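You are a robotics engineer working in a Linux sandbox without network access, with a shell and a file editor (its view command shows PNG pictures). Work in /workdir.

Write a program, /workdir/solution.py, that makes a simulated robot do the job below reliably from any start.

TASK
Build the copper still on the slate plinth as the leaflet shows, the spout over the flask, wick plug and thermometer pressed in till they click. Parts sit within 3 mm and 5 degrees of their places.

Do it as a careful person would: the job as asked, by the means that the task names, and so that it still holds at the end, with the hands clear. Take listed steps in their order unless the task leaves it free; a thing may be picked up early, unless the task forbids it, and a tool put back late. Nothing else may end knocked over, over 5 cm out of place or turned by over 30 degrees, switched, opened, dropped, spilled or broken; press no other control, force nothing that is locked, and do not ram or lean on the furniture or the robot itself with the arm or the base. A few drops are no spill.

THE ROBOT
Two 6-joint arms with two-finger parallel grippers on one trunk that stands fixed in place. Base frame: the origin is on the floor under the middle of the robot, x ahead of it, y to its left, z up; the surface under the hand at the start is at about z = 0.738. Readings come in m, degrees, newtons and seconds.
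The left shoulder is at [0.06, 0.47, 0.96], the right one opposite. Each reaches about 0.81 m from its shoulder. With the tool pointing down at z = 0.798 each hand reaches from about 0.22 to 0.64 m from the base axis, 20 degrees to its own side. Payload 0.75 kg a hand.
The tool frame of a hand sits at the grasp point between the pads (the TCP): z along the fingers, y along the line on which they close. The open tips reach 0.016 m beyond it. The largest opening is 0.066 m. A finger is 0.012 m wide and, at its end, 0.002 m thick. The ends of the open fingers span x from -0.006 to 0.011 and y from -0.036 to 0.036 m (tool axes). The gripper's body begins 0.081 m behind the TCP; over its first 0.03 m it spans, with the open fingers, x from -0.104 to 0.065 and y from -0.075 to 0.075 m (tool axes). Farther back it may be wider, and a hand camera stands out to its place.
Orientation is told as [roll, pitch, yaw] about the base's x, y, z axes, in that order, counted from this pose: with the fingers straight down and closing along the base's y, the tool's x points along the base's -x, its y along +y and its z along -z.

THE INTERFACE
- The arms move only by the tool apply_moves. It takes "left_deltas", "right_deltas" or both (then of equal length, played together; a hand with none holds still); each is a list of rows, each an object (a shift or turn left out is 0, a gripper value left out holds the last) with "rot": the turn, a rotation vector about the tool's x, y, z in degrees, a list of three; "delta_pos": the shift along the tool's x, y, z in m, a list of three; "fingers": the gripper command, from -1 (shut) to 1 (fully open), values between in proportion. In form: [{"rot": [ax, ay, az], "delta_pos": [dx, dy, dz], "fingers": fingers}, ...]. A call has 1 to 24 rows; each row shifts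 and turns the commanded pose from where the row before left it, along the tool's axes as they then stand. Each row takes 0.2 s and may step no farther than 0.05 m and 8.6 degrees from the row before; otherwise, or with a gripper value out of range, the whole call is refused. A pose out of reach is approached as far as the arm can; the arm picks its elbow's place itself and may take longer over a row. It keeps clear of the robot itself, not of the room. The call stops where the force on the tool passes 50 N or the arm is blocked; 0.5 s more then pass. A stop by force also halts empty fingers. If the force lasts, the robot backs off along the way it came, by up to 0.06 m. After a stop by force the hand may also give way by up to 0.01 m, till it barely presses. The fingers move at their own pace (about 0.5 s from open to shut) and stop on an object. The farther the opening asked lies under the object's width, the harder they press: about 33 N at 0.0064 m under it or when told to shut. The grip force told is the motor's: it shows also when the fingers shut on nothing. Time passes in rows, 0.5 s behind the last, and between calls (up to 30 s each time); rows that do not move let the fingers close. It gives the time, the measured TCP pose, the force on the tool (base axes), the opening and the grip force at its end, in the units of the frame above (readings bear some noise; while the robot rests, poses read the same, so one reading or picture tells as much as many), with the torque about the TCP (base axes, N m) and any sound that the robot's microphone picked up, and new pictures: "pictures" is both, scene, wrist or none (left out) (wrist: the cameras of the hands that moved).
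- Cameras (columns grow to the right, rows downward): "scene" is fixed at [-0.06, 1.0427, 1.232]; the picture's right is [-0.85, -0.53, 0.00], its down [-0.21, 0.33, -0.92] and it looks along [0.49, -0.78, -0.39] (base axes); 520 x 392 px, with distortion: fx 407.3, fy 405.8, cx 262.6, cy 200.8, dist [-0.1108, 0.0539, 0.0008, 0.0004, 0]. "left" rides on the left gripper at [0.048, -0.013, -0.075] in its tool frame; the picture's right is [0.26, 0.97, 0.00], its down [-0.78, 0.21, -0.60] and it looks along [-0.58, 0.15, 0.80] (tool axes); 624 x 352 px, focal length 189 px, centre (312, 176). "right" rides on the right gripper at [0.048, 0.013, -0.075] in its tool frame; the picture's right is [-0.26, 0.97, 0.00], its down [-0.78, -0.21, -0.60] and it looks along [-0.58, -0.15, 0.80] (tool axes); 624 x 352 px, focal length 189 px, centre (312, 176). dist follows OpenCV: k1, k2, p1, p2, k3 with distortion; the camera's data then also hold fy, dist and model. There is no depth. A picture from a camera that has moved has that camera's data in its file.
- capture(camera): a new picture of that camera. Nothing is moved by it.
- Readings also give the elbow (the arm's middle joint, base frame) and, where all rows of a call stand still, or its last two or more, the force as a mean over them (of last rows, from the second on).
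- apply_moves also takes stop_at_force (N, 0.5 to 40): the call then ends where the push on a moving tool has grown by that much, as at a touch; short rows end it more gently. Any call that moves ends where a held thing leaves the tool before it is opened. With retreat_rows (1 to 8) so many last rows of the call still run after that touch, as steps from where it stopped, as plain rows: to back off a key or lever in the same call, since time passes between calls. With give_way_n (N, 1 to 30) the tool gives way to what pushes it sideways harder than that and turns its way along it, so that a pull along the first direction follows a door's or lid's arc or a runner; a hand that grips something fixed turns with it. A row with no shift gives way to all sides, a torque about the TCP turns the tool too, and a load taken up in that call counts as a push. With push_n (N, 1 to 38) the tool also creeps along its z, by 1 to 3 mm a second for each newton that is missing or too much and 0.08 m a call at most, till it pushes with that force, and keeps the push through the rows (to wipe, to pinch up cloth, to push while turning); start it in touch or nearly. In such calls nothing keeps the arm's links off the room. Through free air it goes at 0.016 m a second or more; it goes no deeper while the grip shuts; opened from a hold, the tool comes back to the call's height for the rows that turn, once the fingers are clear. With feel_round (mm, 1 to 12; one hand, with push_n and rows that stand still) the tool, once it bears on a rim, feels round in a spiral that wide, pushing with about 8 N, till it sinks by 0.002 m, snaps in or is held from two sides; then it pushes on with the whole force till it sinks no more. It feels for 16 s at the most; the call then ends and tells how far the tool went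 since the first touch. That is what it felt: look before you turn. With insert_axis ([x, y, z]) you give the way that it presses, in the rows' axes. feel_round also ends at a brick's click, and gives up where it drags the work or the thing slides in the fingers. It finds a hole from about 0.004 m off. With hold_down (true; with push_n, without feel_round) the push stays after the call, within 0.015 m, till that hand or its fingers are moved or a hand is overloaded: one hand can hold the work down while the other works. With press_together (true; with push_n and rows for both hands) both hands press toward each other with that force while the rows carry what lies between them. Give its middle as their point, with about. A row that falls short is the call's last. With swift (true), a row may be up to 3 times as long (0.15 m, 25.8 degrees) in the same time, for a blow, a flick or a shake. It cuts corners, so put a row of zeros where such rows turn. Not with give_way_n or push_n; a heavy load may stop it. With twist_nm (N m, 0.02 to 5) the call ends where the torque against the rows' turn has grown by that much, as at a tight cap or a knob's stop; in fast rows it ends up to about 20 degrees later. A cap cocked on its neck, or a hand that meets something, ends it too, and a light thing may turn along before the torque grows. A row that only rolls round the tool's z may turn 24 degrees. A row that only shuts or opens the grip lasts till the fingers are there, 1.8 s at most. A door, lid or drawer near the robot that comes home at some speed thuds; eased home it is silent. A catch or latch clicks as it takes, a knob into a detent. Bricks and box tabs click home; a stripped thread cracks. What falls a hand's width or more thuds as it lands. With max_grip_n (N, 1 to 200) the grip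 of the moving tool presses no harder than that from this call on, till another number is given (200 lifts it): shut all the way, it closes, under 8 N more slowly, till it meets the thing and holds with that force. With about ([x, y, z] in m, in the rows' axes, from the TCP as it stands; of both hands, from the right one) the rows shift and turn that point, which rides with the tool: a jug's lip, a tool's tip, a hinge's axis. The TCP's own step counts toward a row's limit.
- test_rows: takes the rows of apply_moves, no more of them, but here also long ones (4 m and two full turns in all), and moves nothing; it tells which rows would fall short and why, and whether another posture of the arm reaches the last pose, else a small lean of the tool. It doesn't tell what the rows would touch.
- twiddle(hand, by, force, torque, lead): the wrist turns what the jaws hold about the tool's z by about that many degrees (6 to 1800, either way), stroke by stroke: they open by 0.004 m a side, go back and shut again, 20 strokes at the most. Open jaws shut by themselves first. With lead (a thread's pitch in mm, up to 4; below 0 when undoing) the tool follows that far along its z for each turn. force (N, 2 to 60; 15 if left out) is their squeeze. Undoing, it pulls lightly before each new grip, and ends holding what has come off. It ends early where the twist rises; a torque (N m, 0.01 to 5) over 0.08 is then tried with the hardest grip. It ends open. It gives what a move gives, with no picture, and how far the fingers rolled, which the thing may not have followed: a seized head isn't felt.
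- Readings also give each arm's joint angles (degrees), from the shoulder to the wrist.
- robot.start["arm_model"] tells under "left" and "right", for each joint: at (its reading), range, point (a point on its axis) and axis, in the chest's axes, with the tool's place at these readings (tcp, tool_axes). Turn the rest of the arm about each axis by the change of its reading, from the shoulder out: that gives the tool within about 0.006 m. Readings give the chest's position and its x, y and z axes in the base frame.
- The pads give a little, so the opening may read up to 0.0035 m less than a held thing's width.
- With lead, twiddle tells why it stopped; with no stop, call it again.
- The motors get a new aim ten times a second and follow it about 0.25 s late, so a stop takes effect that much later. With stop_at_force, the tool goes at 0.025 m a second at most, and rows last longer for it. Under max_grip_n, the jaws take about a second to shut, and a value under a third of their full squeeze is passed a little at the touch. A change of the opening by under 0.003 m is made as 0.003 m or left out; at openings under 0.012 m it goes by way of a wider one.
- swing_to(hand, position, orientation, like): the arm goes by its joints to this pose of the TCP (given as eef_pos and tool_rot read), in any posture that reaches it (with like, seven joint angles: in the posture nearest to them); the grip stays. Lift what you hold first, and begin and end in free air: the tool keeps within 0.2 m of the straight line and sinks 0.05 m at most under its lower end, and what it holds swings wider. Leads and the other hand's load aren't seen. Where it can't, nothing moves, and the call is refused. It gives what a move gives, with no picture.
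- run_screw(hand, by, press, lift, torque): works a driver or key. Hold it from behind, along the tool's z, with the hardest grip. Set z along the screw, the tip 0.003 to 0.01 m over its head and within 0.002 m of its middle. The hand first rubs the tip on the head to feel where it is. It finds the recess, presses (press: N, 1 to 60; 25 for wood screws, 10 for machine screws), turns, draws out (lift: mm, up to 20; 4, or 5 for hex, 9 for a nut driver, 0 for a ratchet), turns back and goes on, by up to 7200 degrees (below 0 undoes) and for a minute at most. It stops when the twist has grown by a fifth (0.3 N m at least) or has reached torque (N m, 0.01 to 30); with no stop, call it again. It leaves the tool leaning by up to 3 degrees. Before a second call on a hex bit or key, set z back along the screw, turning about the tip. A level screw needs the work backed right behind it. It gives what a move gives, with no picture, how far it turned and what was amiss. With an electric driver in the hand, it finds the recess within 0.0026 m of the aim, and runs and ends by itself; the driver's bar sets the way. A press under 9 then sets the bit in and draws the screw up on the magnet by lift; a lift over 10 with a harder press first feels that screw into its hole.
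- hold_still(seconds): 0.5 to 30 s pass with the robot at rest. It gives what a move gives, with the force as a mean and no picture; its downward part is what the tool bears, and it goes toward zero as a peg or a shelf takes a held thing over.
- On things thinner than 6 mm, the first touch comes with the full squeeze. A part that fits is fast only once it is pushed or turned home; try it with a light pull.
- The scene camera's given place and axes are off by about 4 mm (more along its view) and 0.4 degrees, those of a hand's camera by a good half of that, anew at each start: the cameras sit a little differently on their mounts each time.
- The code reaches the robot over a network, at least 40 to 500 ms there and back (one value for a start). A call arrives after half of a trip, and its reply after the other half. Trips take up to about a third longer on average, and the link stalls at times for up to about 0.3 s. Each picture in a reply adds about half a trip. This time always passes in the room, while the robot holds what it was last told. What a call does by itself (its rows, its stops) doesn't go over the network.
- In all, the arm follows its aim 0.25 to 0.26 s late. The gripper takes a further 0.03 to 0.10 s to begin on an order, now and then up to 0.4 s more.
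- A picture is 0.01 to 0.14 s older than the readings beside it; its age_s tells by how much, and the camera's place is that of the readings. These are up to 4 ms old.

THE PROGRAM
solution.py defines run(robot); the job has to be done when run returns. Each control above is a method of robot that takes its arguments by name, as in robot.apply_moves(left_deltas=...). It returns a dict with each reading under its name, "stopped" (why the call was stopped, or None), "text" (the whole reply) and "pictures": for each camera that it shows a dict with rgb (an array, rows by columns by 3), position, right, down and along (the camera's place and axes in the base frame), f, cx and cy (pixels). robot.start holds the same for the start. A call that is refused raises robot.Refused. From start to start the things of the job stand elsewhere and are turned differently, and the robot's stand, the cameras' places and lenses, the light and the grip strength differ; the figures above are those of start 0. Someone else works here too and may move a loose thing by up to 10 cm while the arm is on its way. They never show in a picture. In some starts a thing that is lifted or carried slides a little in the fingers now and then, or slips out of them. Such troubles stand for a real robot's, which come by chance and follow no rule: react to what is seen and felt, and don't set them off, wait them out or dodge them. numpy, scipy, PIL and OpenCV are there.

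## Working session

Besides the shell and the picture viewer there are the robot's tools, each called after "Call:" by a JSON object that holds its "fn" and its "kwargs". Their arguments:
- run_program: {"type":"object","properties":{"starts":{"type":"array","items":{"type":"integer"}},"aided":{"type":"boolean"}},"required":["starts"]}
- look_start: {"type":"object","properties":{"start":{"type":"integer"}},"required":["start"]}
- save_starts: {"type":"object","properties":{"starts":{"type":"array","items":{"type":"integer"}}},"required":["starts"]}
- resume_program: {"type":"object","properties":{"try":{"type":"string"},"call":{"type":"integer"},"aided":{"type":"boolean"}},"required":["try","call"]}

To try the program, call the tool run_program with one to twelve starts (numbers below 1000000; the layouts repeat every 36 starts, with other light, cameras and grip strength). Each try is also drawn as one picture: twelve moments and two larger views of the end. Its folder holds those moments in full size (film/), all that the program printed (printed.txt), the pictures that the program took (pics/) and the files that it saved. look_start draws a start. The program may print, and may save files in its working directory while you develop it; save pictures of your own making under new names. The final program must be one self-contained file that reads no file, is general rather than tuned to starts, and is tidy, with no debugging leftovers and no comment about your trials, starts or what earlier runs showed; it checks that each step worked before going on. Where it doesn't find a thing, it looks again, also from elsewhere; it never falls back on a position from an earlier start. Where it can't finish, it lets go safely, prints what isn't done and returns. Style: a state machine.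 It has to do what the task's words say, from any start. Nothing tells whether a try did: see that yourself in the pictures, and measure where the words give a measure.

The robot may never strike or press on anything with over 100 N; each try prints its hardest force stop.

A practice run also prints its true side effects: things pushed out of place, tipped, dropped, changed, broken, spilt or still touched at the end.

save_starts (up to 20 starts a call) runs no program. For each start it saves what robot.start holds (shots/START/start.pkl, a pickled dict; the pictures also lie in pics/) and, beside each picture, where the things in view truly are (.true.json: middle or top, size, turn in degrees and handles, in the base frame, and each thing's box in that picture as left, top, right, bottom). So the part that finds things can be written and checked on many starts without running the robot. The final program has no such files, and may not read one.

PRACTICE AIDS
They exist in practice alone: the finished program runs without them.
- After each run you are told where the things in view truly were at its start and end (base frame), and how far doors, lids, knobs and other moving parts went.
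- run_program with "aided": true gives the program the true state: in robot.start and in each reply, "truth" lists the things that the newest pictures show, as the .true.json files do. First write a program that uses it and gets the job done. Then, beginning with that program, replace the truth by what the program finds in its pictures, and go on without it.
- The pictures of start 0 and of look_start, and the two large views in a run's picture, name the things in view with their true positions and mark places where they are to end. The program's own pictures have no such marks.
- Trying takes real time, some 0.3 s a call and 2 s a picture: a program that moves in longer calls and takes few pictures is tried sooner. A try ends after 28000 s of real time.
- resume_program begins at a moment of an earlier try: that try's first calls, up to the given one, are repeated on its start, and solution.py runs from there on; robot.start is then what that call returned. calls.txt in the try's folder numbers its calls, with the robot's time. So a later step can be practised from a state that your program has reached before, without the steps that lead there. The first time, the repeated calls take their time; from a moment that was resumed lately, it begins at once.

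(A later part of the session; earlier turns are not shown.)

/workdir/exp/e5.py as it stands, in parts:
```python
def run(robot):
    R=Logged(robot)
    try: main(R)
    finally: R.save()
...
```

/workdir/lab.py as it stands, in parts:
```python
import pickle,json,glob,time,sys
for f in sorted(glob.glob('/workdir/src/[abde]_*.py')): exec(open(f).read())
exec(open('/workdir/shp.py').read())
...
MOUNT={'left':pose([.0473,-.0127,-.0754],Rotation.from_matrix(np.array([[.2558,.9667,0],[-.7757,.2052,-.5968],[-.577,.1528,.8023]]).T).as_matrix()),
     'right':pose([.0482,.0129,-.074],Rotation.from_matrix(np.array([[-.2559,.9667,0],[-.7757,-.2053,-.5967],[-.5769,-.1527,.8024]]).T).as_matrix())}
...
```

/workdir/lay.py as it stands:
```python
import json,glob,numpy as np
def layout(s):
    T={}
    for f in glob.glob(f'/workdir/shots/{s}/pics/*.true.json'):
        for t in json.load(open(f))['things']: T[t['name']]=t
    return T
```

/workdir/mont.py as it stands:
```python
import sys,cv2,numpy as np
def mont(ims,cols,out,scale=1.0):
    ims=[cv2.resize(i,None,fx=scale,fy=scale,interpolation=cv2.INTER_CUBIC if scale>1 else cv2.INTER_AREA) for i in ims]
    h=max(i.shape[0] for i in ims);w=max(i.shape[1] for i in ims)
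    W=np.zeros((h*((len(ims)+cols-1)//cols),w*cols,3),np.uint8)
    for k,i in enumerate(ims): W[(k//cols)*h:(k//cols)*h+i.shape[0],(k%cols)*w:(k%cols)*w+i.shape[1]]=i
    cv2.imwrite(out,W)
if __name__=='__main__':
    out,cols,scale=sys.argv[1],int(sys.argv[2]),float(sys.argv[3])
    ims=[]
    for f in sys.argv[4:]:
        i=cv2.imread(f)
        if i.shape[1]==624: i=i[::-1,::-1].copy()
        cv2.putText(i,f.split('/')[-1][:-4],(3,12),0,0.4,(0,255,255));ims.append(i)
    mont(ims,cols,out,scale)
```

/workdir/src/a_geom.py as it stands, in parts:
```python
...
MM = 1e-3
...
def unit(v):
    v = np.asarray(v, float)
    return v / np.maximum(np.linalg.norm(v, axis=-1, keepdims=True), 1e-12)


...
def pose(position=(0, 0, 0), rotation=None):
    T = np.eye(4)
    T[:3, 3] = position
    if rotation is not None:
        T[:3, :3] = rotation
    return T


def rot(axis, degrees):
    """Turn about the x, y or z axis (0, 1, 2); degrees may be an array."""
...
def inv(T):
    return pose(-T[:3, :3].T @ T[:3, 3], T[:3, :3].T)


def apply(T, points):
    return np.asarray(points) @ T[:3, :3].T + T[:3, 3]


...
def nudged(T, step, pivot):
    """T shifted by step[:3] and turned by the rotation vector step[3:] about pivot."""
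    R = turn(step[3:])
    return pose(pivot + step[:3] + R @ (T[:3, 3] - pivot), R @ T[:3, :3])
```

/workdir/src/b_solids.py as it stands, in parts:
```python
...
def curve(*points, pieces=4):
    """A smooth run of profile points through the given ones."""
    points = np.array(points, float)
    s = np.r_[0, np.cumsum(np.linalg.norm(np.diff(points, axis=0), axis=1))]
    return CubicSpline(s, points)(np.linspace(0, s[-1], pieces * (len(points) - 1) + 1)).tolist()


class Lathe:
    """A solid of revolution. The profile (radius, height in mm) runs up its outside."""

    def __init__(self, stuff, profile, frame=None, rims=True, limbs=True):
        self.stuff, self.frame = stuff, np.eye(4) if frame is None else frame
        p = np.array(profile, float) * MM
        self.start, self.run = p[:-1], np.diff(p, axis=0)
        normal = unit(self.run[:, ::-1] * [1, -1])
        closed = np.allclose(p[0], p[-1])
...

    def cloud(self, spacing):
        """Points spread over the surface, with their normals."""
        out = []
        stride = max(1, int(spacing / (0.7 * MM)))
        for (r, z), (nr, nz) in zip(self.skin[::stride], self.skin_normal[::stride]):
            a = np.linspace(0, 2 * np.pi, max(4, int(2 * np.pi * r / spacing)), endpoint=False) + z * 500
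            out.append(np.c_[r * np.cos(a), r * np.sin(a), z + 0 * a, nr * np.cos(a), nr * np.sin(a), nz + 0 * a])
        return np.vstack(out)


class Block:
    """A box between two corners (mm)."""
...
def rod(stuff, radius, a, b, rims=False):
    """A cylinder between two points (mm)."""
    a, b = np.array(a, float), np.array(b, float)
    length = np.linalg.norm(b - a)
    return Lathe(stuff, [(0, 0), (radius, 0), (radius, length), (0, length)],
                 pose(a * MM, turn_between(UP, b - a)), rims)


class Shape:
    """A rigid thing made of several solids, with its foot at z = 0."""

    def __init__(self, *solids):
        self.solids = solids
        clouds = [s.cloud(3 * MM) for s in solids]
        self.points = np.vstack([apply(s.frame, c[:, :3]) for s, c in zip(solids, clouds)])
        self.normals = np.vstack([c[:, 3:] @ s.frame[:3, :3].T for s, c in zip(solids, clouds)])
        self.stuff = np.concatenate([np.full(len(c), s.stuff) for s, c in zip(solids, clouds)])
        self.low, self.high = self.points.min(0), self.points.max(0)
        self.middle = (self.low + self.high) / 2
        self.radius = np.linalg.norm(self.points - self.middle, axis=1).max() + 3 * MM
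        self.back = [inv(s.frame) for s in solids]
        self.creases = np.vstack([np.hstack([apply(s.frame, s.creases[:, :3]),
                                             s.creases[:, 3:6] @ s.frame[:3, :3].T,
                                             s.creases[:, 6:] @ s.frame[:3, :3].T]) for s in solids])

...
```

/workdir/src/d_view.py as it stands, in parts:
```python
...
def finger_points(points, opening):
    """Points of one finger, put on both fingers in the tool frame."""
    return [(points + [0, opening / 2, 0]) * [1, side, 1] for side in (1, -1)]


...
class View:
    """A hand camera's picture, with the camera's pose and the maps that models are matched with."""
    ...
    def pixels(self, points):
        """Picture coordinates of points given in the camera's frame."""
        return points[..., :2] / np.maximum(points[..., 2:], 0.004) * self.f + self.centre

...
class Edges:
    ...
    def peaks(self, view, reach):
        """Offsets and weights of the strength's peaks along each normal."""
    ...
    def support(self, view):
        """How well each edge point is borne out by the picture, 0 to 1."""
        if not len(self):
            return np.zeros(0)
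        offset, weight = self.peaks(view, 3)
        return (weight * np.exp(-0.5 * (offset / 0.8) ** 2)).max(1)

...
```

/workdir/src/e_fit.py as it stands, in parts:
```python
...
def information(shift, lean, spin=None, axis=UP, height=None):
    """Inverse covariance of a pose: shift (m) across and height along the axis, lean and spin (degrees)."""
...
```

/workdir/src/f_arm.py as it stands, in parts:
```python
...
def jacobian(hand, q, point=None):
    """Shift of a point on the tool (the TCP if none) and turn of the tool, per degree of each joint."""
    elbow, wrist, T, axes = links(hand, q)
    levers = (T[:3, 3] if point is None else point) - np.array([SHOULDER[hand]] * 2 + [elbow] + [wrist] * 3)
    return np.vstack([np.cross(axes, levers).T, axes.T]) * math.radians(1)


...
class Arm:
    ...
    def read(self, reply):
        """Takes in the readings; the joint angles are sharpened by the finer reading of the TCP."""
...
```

View /workdir/v/layouts.png

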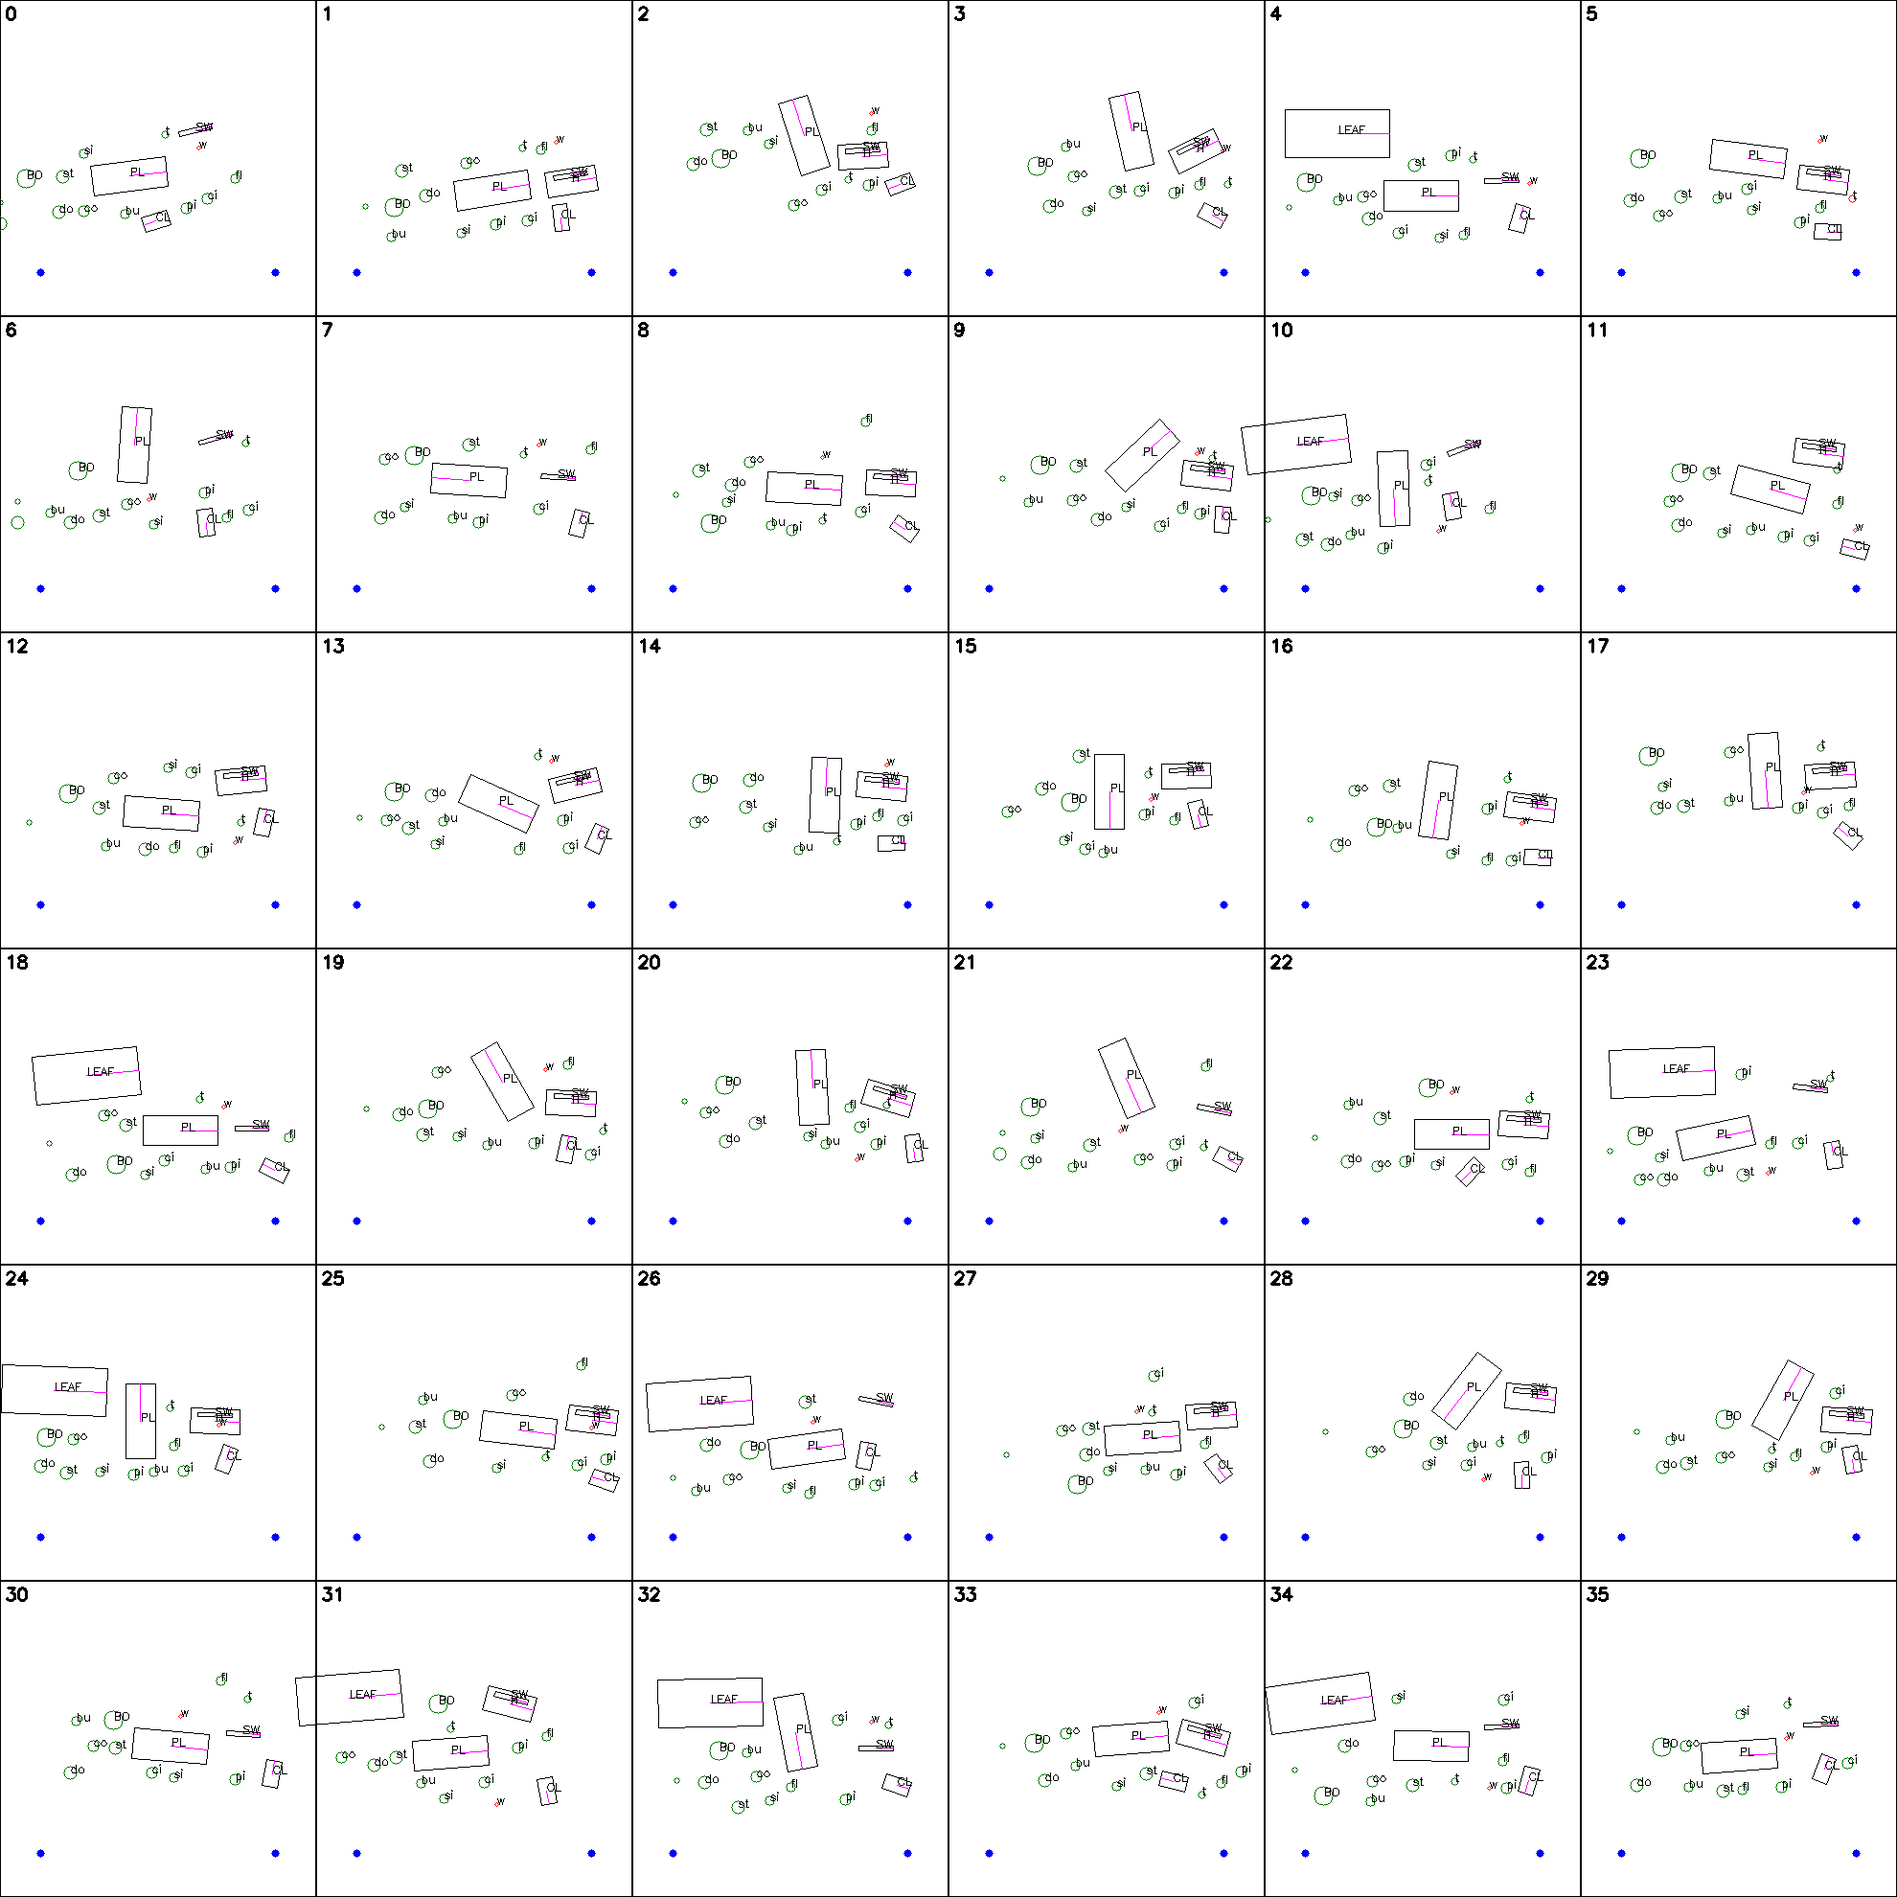

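View /workdir/start0/pics/000_scene.png

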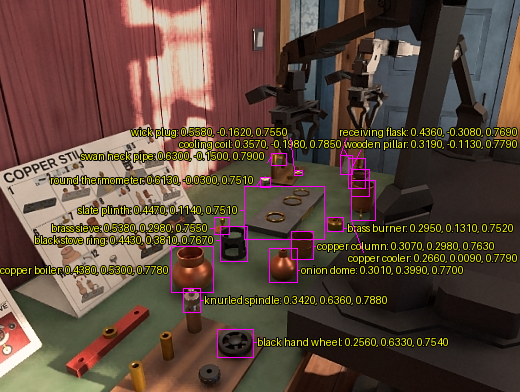

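```bash
cd /workdir && cat > t10.py <<'EOF'
from lab import *
# fit the finger silhouette lines over all start pictures
P0=dict(xa=-3,xb=7.5,zt=18.5,yt=2,x5=19,y5=25,x6=-24,y6=6.6)
def lines(p):
    return np.array([[(p['xa']+.8,0,p['zt']),(p['xb']-.8,0,p['zt'])],
      [(p['xb'],p['yt'],p['zt']),(p['x5'],p['y5'],-34.5)],
      [(p['xa'],0,p['zt']),(p['x6'],p['y6'],-53)]])*MM
def pts(p,op):
    L=lines(p); out=[];tan=[]
    for (a,b),n,(s0,s1) in zip(L,(6,40,40),((0,1),(.03,.8),(.03,.7))):
        s=np.linspace(s0,s1,n)[:,None]; out.append(a+s*(b-a)); tan.append(np.tile(unit(b-a),(n,1)))
    o=np.vstack(out);t=np.vstack(tan)
    return np.vstack(finger_points(o,op)),np.vstack([t,t*[1,-1,1]])
V=[]
for f in sorted(glob.glob('shots/*/start.pkl')):
    S=pickle.load(open(f,'rb'))
    for h in('left','right'):
        p=S['pictures'][h]; v=View(p,MOUNT[h].copy(),MOUNT[h],-1); v.clear[:]=50; v._blurred={}
        V.append(dict(v=v,h=h,op=S[h+'_grip_width'],step=np.zeros(6),f=f))
print(set(w['op'] for w in V))
class E(Edges):
    def __init__(s,v,P,T):
        eye=v.camera[:3,3]; loc=apply(inv(v.camera),P); s.points=P; s.across=unit(np.cross(T,P-eye)); s.uv=v.pixels(loc)
        flat=(s.across@v.camera[:3,:3])[:,:2]; s.normal=unit(flat); s.gain=v.f/(loc[:,2]*np.linalg.norm(flat,axis=1))
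p=dict(P0); keys=list(p); W=information(.0014,.22)
for it,reach in enumerate((14,14,10,8,6,5,4,3,3,2.5,2.5)):
    Hs=np.eye(len(keys))/4; gs=np.zeros(len(keys)); back=[]; rs=[]
    for w in V:
        v=w['v']; M=MOUNT[w['h']]; piv=M[:3,3]; v.camera=inv(nudged(np.eye(4),w['step'],piv))@M
        P,T=pts(p,w['op']); e=E(v,P,T); off,wt=e.peaks(v,reach)
        Jp=np.array([((pts({**p,k:p[k]+.1},w['op'])[0]-P)*e.across).sum(1)/.1*e.gain for k in keys]).T
        J=e.jacobian(piv); dx=np.zeros(6)
        for sigma in np.geomspace(.55*reach,.22*reach,5):
            miss=off-(J@dx)[:,None]; ww=wt*np.exp(-.5*(miss/sigma)**2); ww/=ww.sum(1,keepdims=True)+.15; rs.append(((ww*miss**2).sum(),ww.sum())); ww/=3*max(sigma,.7)**2
            H=J.T@(J*ww.sum(1)[:,None])+W; g=J.T@(ww*off).sum(1)-W@w['step']; dx=np.linalg.solve(H,g)
        B=J.T@(Jp*ww.sum(1)[:,None]); Hi=np.linalg.inv(H)
        Hs+=Jp.T@(Jp*ww.sum(1)[:,None])-B.T@Hi@B; gs+=Jp.T@(ww*off).sum(1)-B.T@Hi@g; back.append((Hi,g,B)); w['sup']=e.support(v).mean(); w['sd']=np.sqrt(np.diag(Hi))
    d=np.linalg.solve(Hs,gs)
    for k,x in zip(keys,d): p[k]+=x
    for w,(Hi,g,B) in zip(V,back): w['step']+=Hi@(g-B@d)
    rs=np.array(rs[4::5]); print(reach,round(np.sqrt(rs[:,0].sum()/rs[:,1].sum()),2),{k:round(x,1) for k,x in p.items()})
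for h in('left','right'):
    S=np.array([w['step'] for w in V if w['h']==h])*np.r_[[1e3]*3,[57.3]*3]; print(h,S.mean(0),S.std(0))
print(np.sort([w['sup'] for w in V]),V[0]['sd']*np.r_[[1e3]*3,[57.3]*3])
ims=[]
for w in sorted(V,key=lambda w:w['sup'])[:4]+V[:2]:
    v=w['v'];k=3; im=cv2.resize((255*(v.rgb[:,:,::-1]/255.)**.55).astype(np.uint8),None,fx=k,fy=k,interpolation=cv2.INTER_CUBIC)
    for x,y in (E(v,*pts(p,w['op'])).uv+.5)*k-.5: cv2.circle(im,(int(round(x)),int(round(y))),1,(255,255,0),-1)
    ims.append(im[90*k:290*k,100*k:524*k])
mont(ims,2,'v/m.png',.7)
EOF
OMP_NUM_THREADS=1 python t10.py
```

```text
{0.066, 0.0659, 0.0661}
14 1.73 {'xa': np.float64(-1.2), 'xb': np.float64(7.5), 'zt': np.float64(16.4), 'yt': np.float64(4.2), 'x5': np.float64(19.1), 'y5': np.float64(24.5), 'x6': np.float64(-25.6), 'y6': np.float64(6.8)}
14 1.58 {'xa': np.float64(-1.1), 'xb': np.float64(7.1), 'zt': np.float64(16.1), 'yt': np.float64(5.8), 'x5': np.float64(19.4), 'y5': np.float64(23.2), 'x6': np.float64(-25.7), 'y6': np.float64(6.7)}
10 0.94 {'xa': np.float64(-1.1), 'xb': np.float64(7.1), 'zt': np.float64(16.0), 'yt': np.float64(6.6), 'x5': np.float64(19.6), 'y5': np.float64(22.2), 'x6': np.float64(-25.4), 'y6': np.float64(6.6)}
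8 0.66 {'xa': np.float64(-1.0), 'xb': np.float64(7.6), 'zt': np.float64(16.0), 'yt': np.float64(5.4), 'x5': np.float64(19.4), 'y5': np.float64(22.5), 'x6': np.float64(-25.3), 'y6': np.float64(6.5)}
6 0.44 {'xa': np.float64(-1.0), 'xb': np.float64(8.0), 'zt': np.float64(16.0), 'yt': np.float64(4.1), 'x5': np.float64(19.1), 'y5': np.float64(23.3), 'x6': np.float64(-25.3), 'y6': np.float64(6.5)}
5 0.35 {'xa': np.float64(-1.0), 'xb': np.float64(8.1), 'zt': np.float64(16.0), 'yt': np.float64(3.7), 'x5': np.float64(19.0), 'y5': np.float64(23.6), 'x6': np.float64(-25.3), 'y6': np.float64(6.5)}
4 0.29 {'xa': np.float64(-1.0), 'xb': np.float64(8.2), 'zt': np.float64(16.0), 'yt': np.float64(3.5), 'x5': np.float64(18.9), 'y5': np.float64(23.7), 'x6': np.float64(-25.4), 'y6': np.float64(6.5)}
3 0.24 {'xa': np.float64(-1.0), 'xb': np.float64(8.2), 'zt': np.float64(16.0), 'yt': np.float64(3.5), 'x5': np.float64(18.9), 'y5': np.float64(23.7), 'x6': np.float64(-25.4), 'y6': np.float64(6.5)}
3 0.24 {'xa': np.float64(-1.0), 'xb': np.float64(8.2), 'zt': np.float64(16.0), 'yt': np.float64(3.5), 'x5': np.float64(18.9), 'y5': np.float64(23.7), 'x6': np.float64(-25.4), 'y6': np.float64(6.5)}
2.5 0.22 {'xa': np.float64(-1.0), 'xb': np.float64(8.2), 'zt': np.float64(16.0), 'yt': np.float64(3.5), 'x5': np.float64(18.9), 'y5': np.float64(23.7), 'x6': np.float64(-25.4), 'y6': np.float64(6.5)}
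2.5 0.22 {'xa': np.float64(-1.0), 'xb': np.float64(8.2), 'zt': np.float64(16.0), 'yt': np.float64(3.5), 'x5': np.float64(18.9), 'y5': np.float64(23.7), 'x6': np.float64(-25.4), 'y6': np.float64(6.5)}
left [-0.26 -0.21 -0.86  0.   -0.    0.05] [2.19 1.26 2.56 0.07 0.09 0.08]
right [ 0.26  0.58  0.86 -0.01  0.    0.03] [1.91 1.34 2.35 0.09 0.07 0.12]
[0.63 0.69 0.7  0.7  0.73 0.78 0.78 0.78 0.78 0.78 0.79 0.79 0.79 0.79 0.79 0.8  0.8  0.8  0.8  0.81 0.81 0.81 0.82 0.82 0.82 0.83 0.83 0.83 0.84 0.84 0.84 0.84 0.84
 0.84 0.85 0.86 0.87 0.87 0.87 0.87 0.87 0.87 0.87 0.87 0.87 0.88 0.88 0.89 0.89 0.89 0.89 0.89 0.89 0.89 0.89 0.89 0.9  0.9  0.9  0.9  0.9  0.9  0.9  0.91 0.91 0.91
 0.91 0.91 0.91 0.91 0.91 0.92 0.92 0.92 0.92 0.92 0.93 0.93 0.93 0.94 0.94 0.94 0.95 0.95 0.96 0.96] [0.2  0.32 0.3  0.16 0.16 0.12]
```

View /workdir/v/m.png

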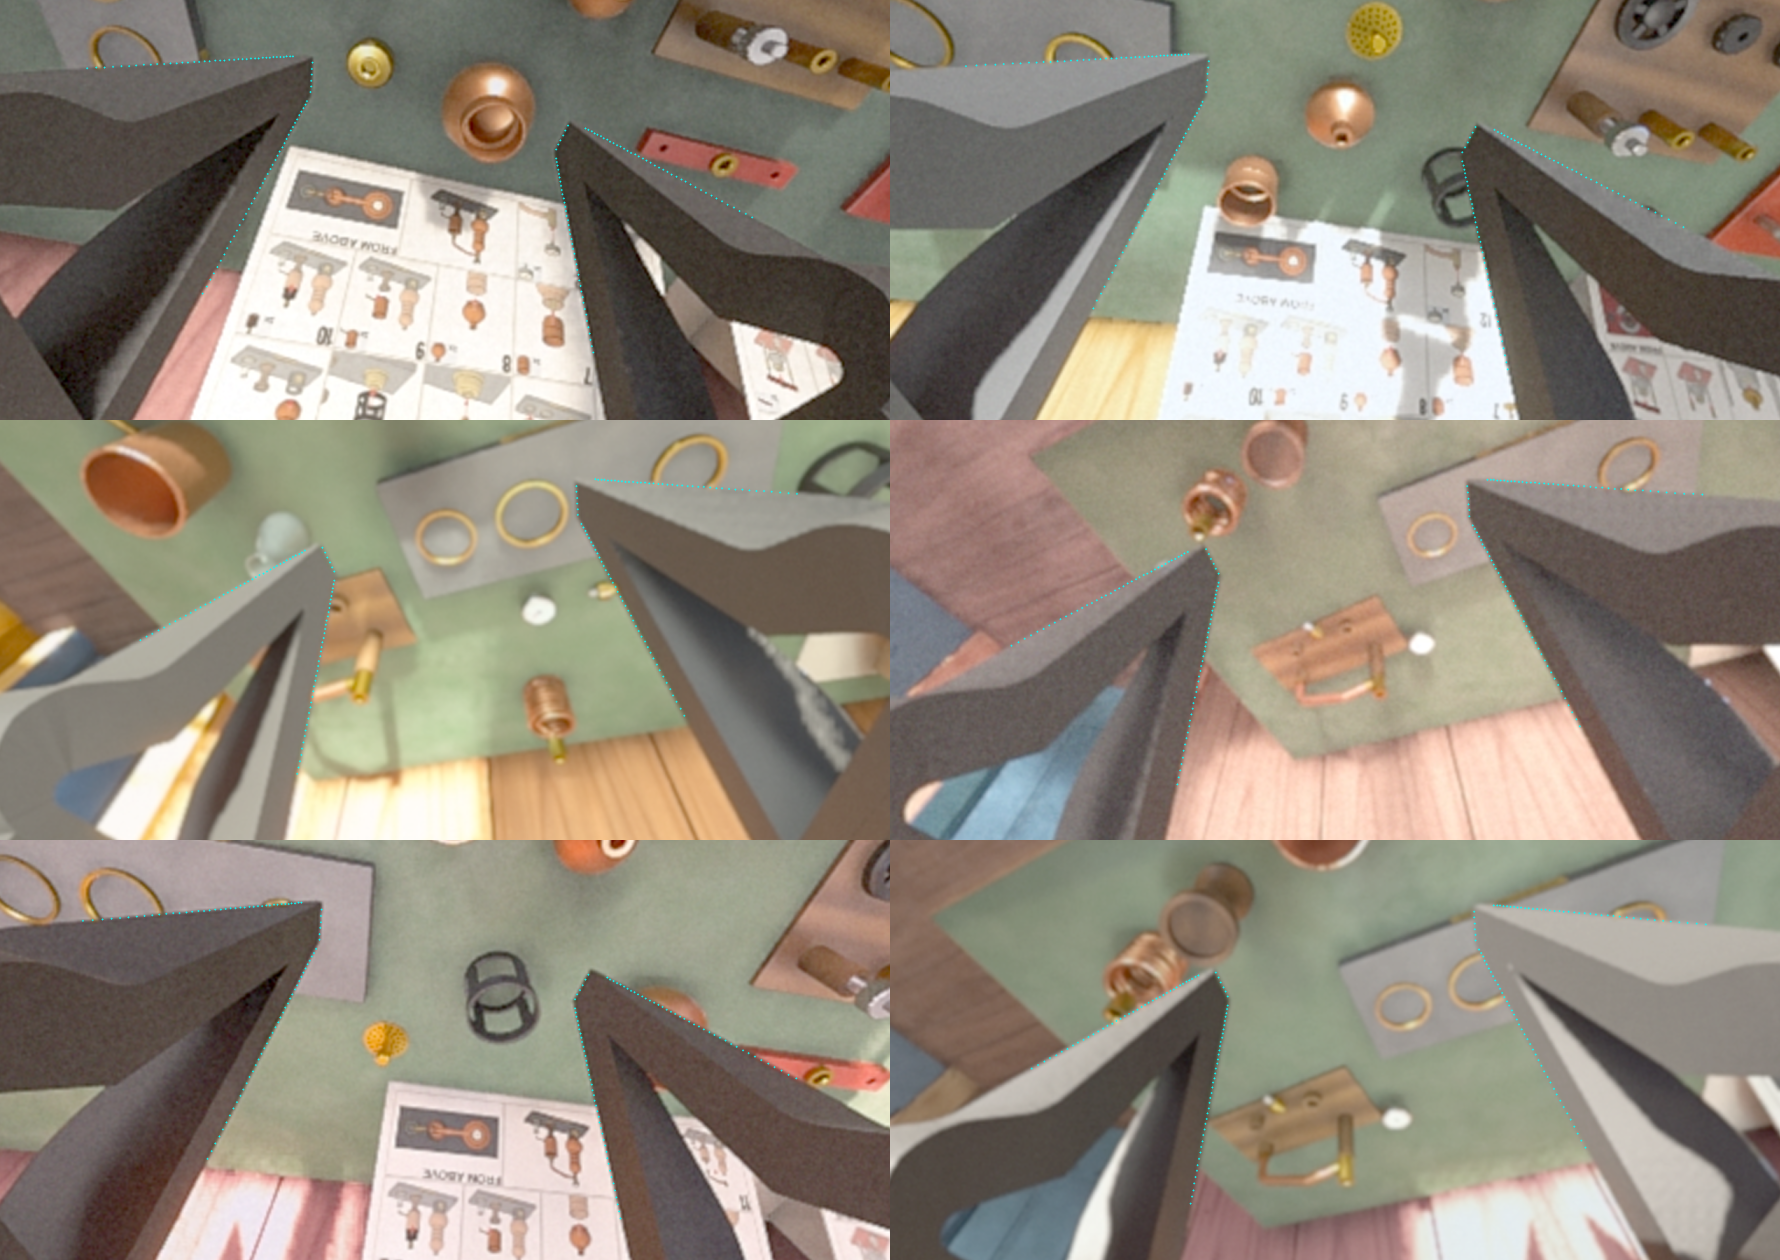

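```bash
cd /workdir
python - <<'EOF'
from lay import *
import json,pickle
print(json.load(open('shots/5/pics/000_right.true.json')).keys())
for s in range(36):
    L=layout(s); w=L['wick plug']; z=L['slate plinth']['foot_top_z'][0]
    print(s,w['size'],w['tilt'],w['yaw'],round(1000*(w['centre'][2]-z)),[round(1000*(a-z)) for a in w['foot_top_z']], {k:v for k,v in w.items() if k not in('size','tilt','yaw','centre','foot_top_z','name','box')} if s<2 else '')
print(layout(5)['round thermometer'],layout(5)['slate plinth'])
print(layout(4)['leaflet']);print(layout(4)['swan neck pipe'])
S=pickle.load(open('shots/4/start.pkl','rb')); print(S.keys()); print([(j['range'],) for j in S['arm_model']['left']['joints']] if 'joints' in S['arm_model']['left'] else S['arm_model']['left'])
EOF
```

```text
dict_keys(['time_s', 'things'])
0 [0.019, 0.019, 0.026] 90 -29.0 17 [8, 27] {}
1 [0.019, 0.019, 0.026] 90 -15.0 10 [0, 19] {}
2 [0.019, 0.019, 0.026] 90 -97.0 9 [0, 19] 
3 [0.019, 0.019, 0.026] 90 78.0 17 [8, 27] 
4 [0.019, 0.019, 0.026] 84 -65.0 10 [-1, 21] 
5 [0.019, 0.019, 0.026] 90 116.0 10 [0, 19] 
6 [0.019, 0.019, 0.026] 90 -64.0 9 [0, 19] 
7 [0.019, 0.019, 0.026] 90 -176.0 10 [0, 19] 
8 [0.019, 0.019, 0.026] 90 92.0 10 [0, 19] 
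9 [0.019, 0.019, 0.026] 90 154.0 9 [0, 19] 
10 [0.019, 0.019, 0.026] 90 32.0 10 [0, 19] 
11 [0.019, 0.019, 0.026] 90 105.0 10 [0, 19] 
12 [0.019, 0.019, 0.026] 90 95.0 10 [0, 19] 
13 [0.019, 0.019, 0.026] 90 -39.0 9 [0, 19] 
14 [0.019, 0.019, 0.026] 90 143.0 9 [0, 19] 
15 [0.019, 0.019, 0.026] 90 11.0 10 [0, 19] 
16 [0.019, 0.019, 0.026] 129 167.0 10 [-5, 26] 
17 [0.019, 0.019, 0.026] 90 -92.0 9 [0, 19] 
18 [0.019, 0.019, 0.026] 90 -90.0 10 [0, 19] 
19 [0.019, 0.019, 0.026] 90 101.0 9 [0, 19] 
20 [0.019, 0.019, 0.026] 90 117.0 10 [0, 19] 
21 [0.019, 0.019, 0.026] 90 160.0 9 [0, 19] 
22 [0.019, 0.019, 0.026] 90 -73.0 10 [0, 19] 
23 [0.019, 0.019, 0.026] 90 -107.0 9 [0, 19] 
24 [0.019, 0.019, 0.026] 90 98.0 18 [8, 27] 
25 [0.019, 0.019, 0.026] 90 138.0 17 [8, 27] 
26 [0.019, 0.019, 0.026] 90 75.0 10 [0, 19] 
27 [0.019, 0.019, 0.026] 90 94.0 9 [0, 19] 
28 [0.019, 0.019, 0.026] 90 -134.0 10 [0, 19] 
29 [0.019, 0.019, 0.026] 90 -146.0 10 [0, 19] 
30 [0.019, 0.019, 0.026] 90 17.0 9 [0, 19] 
31 [0.019, 0.019, 0.026] 90 119.0 10 [0, 19] 
32 [0.019, 0.019, 0.026] 90 -134.0 9 [0, 19] 
33 [0.019, 0.019, 0.026] 90 -107.0 10 [0, 19] 
34 [0.019, 0.019, 0.026] 90 -131.0 10 [0, 19] 
35 [0.019, 0.019, 0.026] 90 162.0 9 [0, 19] 
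{'name': 'round thermometer', 'centre': [0.357, -0.454, 0.764], 'size': [0.032, 0.032, 0.027], 'yaw': 171.0, 'tilt': 90, 'foot_top_z': [0.742, 0.787]} {'name': 'slate plinth', 'centre': [0.516, -0.037, 0.762], 'size': [0.3, 0.12, 0.027], 'yaw': -97.0, 'tilt': 0, 'foot_top_z': [0.748, 0.775], 'box': [116, 94, 266, 180]}
{'name': 'leaflet', 'centre': [0.616, 0.342, 0.87], 'size': [0.42, 0.193, 0.265], 'yaw': -90.0, 'tilt': 0, 'foot_top_z': [0.737, 1.003], 'box': [208, 156, 468, 352]}
{'name': 'swan neck pipe', 'centre': [0.429, -0.316, 0.79], 'size': [0.137, 0.018, 0.082], 'yaw': -89.0, 'tilt': 0, 'foot_top_z': [0.749, 0.831]}
dict_keys(['stopped', 'text', 'time_s', 'left_eef_pos', 'left_tool_rot', 'left_ft_force', 'left_moment', 'left_grip_width', 'left_finger_force', 'left_joint angles', 'left_elbow', 'right_eef_pos', 'right_tool_rot', 'right_ft_force', 'right_moment', 'right_grip_width', 'right_finger_force', 'right_joint angles', 'right_elbow', 'chest position', 'chest axes', 'pictures', 'arm_model'])
{'at': [41.34, 10.38, 0.0, 86.37, -0.01, 84.25, 41.16], 'range': [[-175.0, 175.0], [-104.0, 70.0], [0.0, 0.0], [2.0, 178.0], [-175.0, 175.0], [-105.0, 126.0], [-175.0, 175.0]], 'point': [[0.06, 0.47, -0.048], [0.06, 0.47, 0.0], [0.06, 0.47, 0.0], [0.1446, 0.3956, 0.2844], [0.2937, 0.2644, 0.2608], [0.3683, 0.1988, 0.2491], [0.3669, 0.2001, 0.1444]], 'axis': [[0.0, 0.0, -1.0], [0.6605, 0.7508, 0.0], [0.0, 0.0, 0.0], [0.6605, 0.7508, 0.0], [-0.7456, 0.6559, 0.1176], [0.6605, 0.7508, 0.0002], [0.013, -0.0118, 0.9998]], 'slides': [False, False, False, False, False, False, False], 'tcp': [0.3657, 0.2012, 0.0494], 'tool_axes': [[-0.9999, 0.0024, 0.0123], [0.0025, 0.9999, 0.0118], [-0.0122, 0.0118, -0.9999]]}
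```

```bash
cd /workdir && git init -q . 2>/dev/null; mkdir -p old && cp -r src old/src_ctx2 && cp lab.py old/ && sed -i "s#/workdir/src/\[abde\]#/workdir/old/src_ctx2/[abde]#" lab.py && python - <<'EOF'
s=open('src/b_solids.py').read()
s=s.replace('''    def cloud(self, spacing):
        """Points spread over the surface, with their normals."""''','''    def distance(self, points):
        """Distance from the surface, below zero inside."""
        r = np.hypot(points[:, :1], points[:, 1:2]) - self.start[:, 0]
        z = points[:, 2:] - self.start[:, 1]
        dr, dz = self.run.T
        s = np.clip((r * dr + z * dz) / (dr * dr + dz * dz), 0, 1)
        crossed = ((z > 0) != (z > dz)) & ((r * dz - z * dr) * dz < 0)
        return np.hypot(r - s * dr, z - s * dz).min(1) * np.where(crossed.sum(1) % 2, -1, 1)

    def cloud(self, spacing):
        """Points spread over the surface, with their normals."""''')
s=s.replace('''    def cloud(self, spacing):
        out = []
        for k in range(3):''','''    def distance(self, points):
        return box_distance(points, self.low, self.high)

    def cloud(self, spacing):
        out = []
        for k in range(3):''')
s=s.replace('''class Lathe:''','''def box_distance(points, low, high):
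    out = np.maximum(low - points, points - high)
    return np.linalg.norm(np.maximum(out, 0), axis=-1) + np.minimum(out.max(-1), 0)


class Lathe:''')
s=s.replace('''        clouds = [s.cloud(3 * MM) for s in solids]''','''        clouds = [s.cloud(spacing * MM) for s in solids]''').replace("def __init__(self, *solids):","def __init__(self, *solids, spacing=3):")
s=s.replace('''        self.low, self.high = self.points.min(0), self.points.max(0)
''','''        self.low, self.high = self.points.min(0) - 0.5 * MM, self.points.max(0) + 0.5 * MM
''')
s+='''
    def distance(self, points, beyond):
        """Distance from the surface; where it is beyond the given values, a lower bound."""
        d = box_distance(points, self.low, self.high)
        near = d < beyond
        if near.any():
            d[near] = np.min([s.distance(apply(back, points[near])) for s, back in zip(self.solids, self.back)], axis=0)
        return d
'''
open('src/b_solids.py','w').write(s)
EOF
cat > src/c_parts.py <<'EOF'


# ---------------------------------------------------------------- the kit (sizes in mm)

COPPER, BRASS, IRON, WOOD, SLATE, GLASS, WHITE, STEEL, BOARD = range(9)
SLAB, BURNER_RING, PILLAR_RING, FLASK_RING, PIPE_SPAN = 22.0, -85.2, 35.0, 107.6, 120.0


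def at(x=0.0, y=0.0, z=0.0, rotation=None):
    return pose(np.array([x, y, z]) * MM, rotation)


def hoop(stuff, inner, outer, low, high, frame=None, **edges):
    return Lathe(stuff, [(inner, low), (outer, low), (outer, high), (inner, high), (inner, low)], frame, **edges)


SHAPES = {
    "plinth": Shape(Block(SLATE, (-150, -60, 6), (150, 60, SLAB)),
                    *[hoop(BRASS, r, r + 5, SLAB, 27, at(x))
                      for x, r in ((BURNER_RING, 21.5), (PILLAR_RING, 23.9), (FLASK_RING, 20.9))]),
    "holder": Shape(Block(BOARD, (-100, -50, 0), (100, 50, 8)),
                    *[hoop(BOARD, 4.9, 9.9, 8, top, at(x, 25)) for x, top in ((-60, 66), (60, 22))]),
    "leaflet": Shape(Block(WHITE, (-210, -2, 0), (210, 0, 326), at(0, -96, 0, rot(0, -36))), spacing=12),
    "burner": Shape(Lathe(BRASS, [(0, 0), (20.1, 0), (21, 18.5), (18.4, 23.4), (9.4, 23.4), (9.4, 28), (6.1, 28),
                                  (5, 27), (5, 16), (0, 16)])),
    "flask": Shape(Lathe(GLASS, [(0, 0), (20.6, 0), (21, 9.3), (17.5, 26), (11.3, 42.4), (12.5, 62), (0, 62)])),
    "pillar": Shape(Lathe(WOOD, [(0, 0), (23.9, 0), (23.9, 8.9), (13.8, 19.9), (13.8, 60.6), (26, 70.4), (26, 82),
                                 (20.8, 82), (20.8, 74.5), (0, 74.5)])),
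    "wick": Shape(Lathe(BRASS, [(0, 0), (5, 0), (5, 8), (9.5, 8), (9.5, 18), (0, 18)]),
                  Lathe(WHITE, [(0, 18), (3, 18), (3, 26), (0, 26)]), spacing=1.5),
    "stove": Shape(hoop(IRON, 27.6, 29.5, 0, 9.8), hoop(IRON, 27.5, 30, 44.8, 58),
                   hoop(IRON, 27.7, 29.4, 9.8, 44.8, rims=False, limbs=False)),
    "boiler": Shape(Lathe(COPPER, [(0, 0), (24.1, 0), (24.1, 4.7),
                                   *curve((30.2, 4.7), (39.9, 19), (42, 33.5), (36.6, 50), (26.2, 60.4), pieces=3),
                                   (26.2, 80), (24.7, 80), (24.7, 60), (19.4, 60), (19.4, 10), (0, 10)])),
    "sieve": Shape(Lathe(BRASS, [(0, 0), (22.5, 0), (22.5, 2.7), (2.8, 2.7), (2.8, 22.8), (6.1, 22.8), (6.1, 35),
                                 (0, 35)]), spacing=2),
    "column": Shape(Lathe(COPPER, [(20.3, 0), (22.7, 0), (22.7, 9.6), (26, 9.6), (26, 50), (24.2, 50), (24.2, 11.2),
                                   (20.3, 11.2), (20.3, 0)])),
    "dome": Shape(Lathe(COPPER, [(0, 0), (23.2, 0), (23.2, 8.2),
                                 *curve((25.4, 8.2), (30, 22.4), (25.4, 36), (13, 45), (9.2, 50.8), pieces=3),
                                 (9.2, 64), (5, 64), (5, 50), (0, 50)])),
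    "cooler": Shape(Lathe(COPPER, [(0, 0), (19, 0), (19, 9), (29.6, 9), (29.6, 79.9), (30.5, 81.4), (30.5, 83),
                                   (27.9, 83), (27.9, 12.8), (0, 12.8)]),
                    rod(BRASS, 2.5, (29.6, 0, 20.6), (70.3, 0, 17.9)), rod(BRASS, 2.5, (70.3, 0, 17.9), (72.4, 0, 6.3))),
    "coil": Shape(hoop(COPPER, 21.5, 25.6, 0, 60.1),
                  Lathe(BRASS, [(0, 77.6), (9.1, 77.6), (9.1, 94), (5.5, 94), (5.5, 80), (0, 80)])),
    "pipe": Shape(Lathe(BRASS, [(0, 42), (4, 42), (4, 54), (9, 54), (9, 82), (3.9, 82), (3.9, 68), (0, 68)]),
                  rod(BRASS, 6.3, (8, 0, 62.2), (16.8, 0, 62.2)), rod(COPPER, 5.8, (16.8, 0, 62.2), (49.7, 0, 66.1)),
                  rod(COPPER, 5.8, (49.7, 0, 66.1), (106.8, 0, 50.4)), rod(COPPER, 5.8, (106.8, 0, 50.4), (118.4, 0, 20.2)),
                  Lathe(BRASS, [(0, 0), (4, 0), (4, 11.5), (7.1, 11.5), (7.1, 20.2), (0, 20.2)], at(PIPE_SPAN))),
    "thermometer": Shape(Lathe(STEEL, [(0, 0), (3.4, 0), (3.4, 13.9), (16, 13.9), (16, 27), (0, 27)]), spacing=2),
}


@dataclass
class Step:
    """One step of the leaflet: how a part is held and where it goes."""
    name: str
    base: str               # the part that it sits on
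    seat: np.ndarray        # its pose on that part
    depth: float            # how far it goes down into or round others
    width: float            # its width where it is gripped
    band: float             # the height at which it is gripped
    reach: float            # how far the finger tips go past that place
    keyed: bool = False     # its turn about the upright matters
    clicks: bool = False


STEPS = [
    Step("burner", "plinth", at(BURNER_RING, 0, SLAB), 5, 42, 14, 5),
    Step("flask", "plinth", at(FLASK_RING, 0, SLAB), 5, 23, 54, 9),
    Step("pillar", "plinth", at(PILLAR_RING, 0, SLAB), 5, 52, 76, 12),
    Step("wick", "burner", at(z=20), 8, 19, 14, 4, clicks=True),
    Step("stove", "plinth", at(BURNER_RING, 0, SLAB), 46, 60, 51, 12),
    Step("boiler", "stove", at(z=52), 6, 52, 71, 8),
    Step("sieve", "boiler", at(z=60), 20, 12, 29, 8),
    Step("column", "boiler", at(z=70.4), 15, 52, 38, 14),
    Step("dome", "column", at(z=41.8), 8, 18, 58, 6),
    Step("cooler", "pillar", at(z=74), 8, 60, 66, 14, keyed=True),
    Step("coil", "cooler", at(z=12.8), 70, 18, 86, 8),
    Step("pipe", "dome", at(z=10), 12, 18, 76, 6, keyed=True),
    Step("thermometer", "pipe", at(z=68.1), 14, 32, 20.5, 9, clicks=True),
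]
EOF
python - <<'EOF'
from lab import *
L=pickle.load(open('/workdir/runs/010_start30/log.pkl','rb'))
print(L[5][2]['text'][:1500])
r=[r for n,k,r in L if n=='capture'][0]; print({k:(v if k!='rgb' else 0) for k,v in list(r['pictures'].values())[0].items()})
print([ (n,k) for n,k,r in L[:12] if n!='apply_moves'])
EOF
cat exp/e5.py | head -60
```

```text
time_s: 10.2
left_eef_pos: [0.483, 0.17, 0.8294]
left_tool_rot: [-0.3, -19.9, -35.2]
left_ft_force: [0.4, -0.2, 1.4]
left_moment: [0.09, 0.04, 0.02]
left_grip_width: 0.0661
left_finger_force: 0.0
left_joint angles: [35.3, 30.6, 0.0, 94.1, 0.4, 35.5, -0.4]
left_elbow: [0.227, 0.352, 1.188]
right_eef_pos: [0.298, -0.3603, 1.0214]
right_tool_rot: [0.5, -20.8, 24.5]
right_ft_force: [3.2, 1.2, 1.2]
right_moment: [-0.08, 0.07, 0.0]
right_grip_width: 0.0661
right_finger_force: 0.1
right_joint angles: [24.3, -31.5, 0.0, 128.9, 0.7, 61.9, -0.6]
right_elbow: [-0.0369, -0.5139, 1.2466]
left joints allow a turn about the tool's z of: [170.0, -170.0]
chest position: [0.0001, -0.0, 0.96]
chest axes: [[1.0, 0.0, 0.0], [0.0, 1.0, 0.0], [0.0, 0.0, 1.0]]
{'position': array([0.42, 0.2 , 0.88]), 'right': array([ 0.36,  0.93, -0.09]), 'down': array([ 0.55, -0.14,  0.82]), 'along': array([ 0.75, -0.35, -0.56]), 'f': 188.9, 'cx': 312.0, 'cy': 176.0, 'age_s': 0.111, 'rgb': 0}
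[('start', None), ('capture', {'camera': 'left'})]
def run(robot):
    R=Logged(robot)
    try: main(R)
    finally: R.save()
def main(R):
    A={h:Arm(R,h) for h in SHOULDER}
    for h,a in A.items(): a.follow([np.array([0,-10,100,0,60,0.])])
    h='right'; a=A[h]
    q=np.array([30,30,60,0,55,0.]); a.follow([q])
    def step(tag,d,n,**k):
        T0=forward(h,a.q); q0=a.q.copy()
        r=R.apply_moves(right_deltas=[{'delta_pos':list(forward(h,a.aim)[:3,:3].T@np.array(d)*1e-3/n)}]*n,**k); a.read(r); T=forward(h,a.q)
        print(tag,(T[:3,3]-T0[:3,3])*1e3,np.degrees(rotvec(T[:3,:3]@T0[:3,:3].T)),a.q-q0,r[h+'_ft_force'])
    step('down',[0,0,-30],3)
    for i in range(6): step('zero',[0,0,0],1)
    for i in range(2): step('zero4',[0,0,0],4)
    for i in range(8): step('.01',[0,0,-.01],1)
    for i in range(10): step('.3',[0,0,-.3],1)
    for i in range(8): step('2/1',[0,0,-2],1)
    for i in range(8): step('2/8',[0,0,-2],8)
    for i in range(8): step('y.5',[0,.5,0],1)
    for i in range(4): step('sf',[0,0,-2],1,stop_at_force=30)
```

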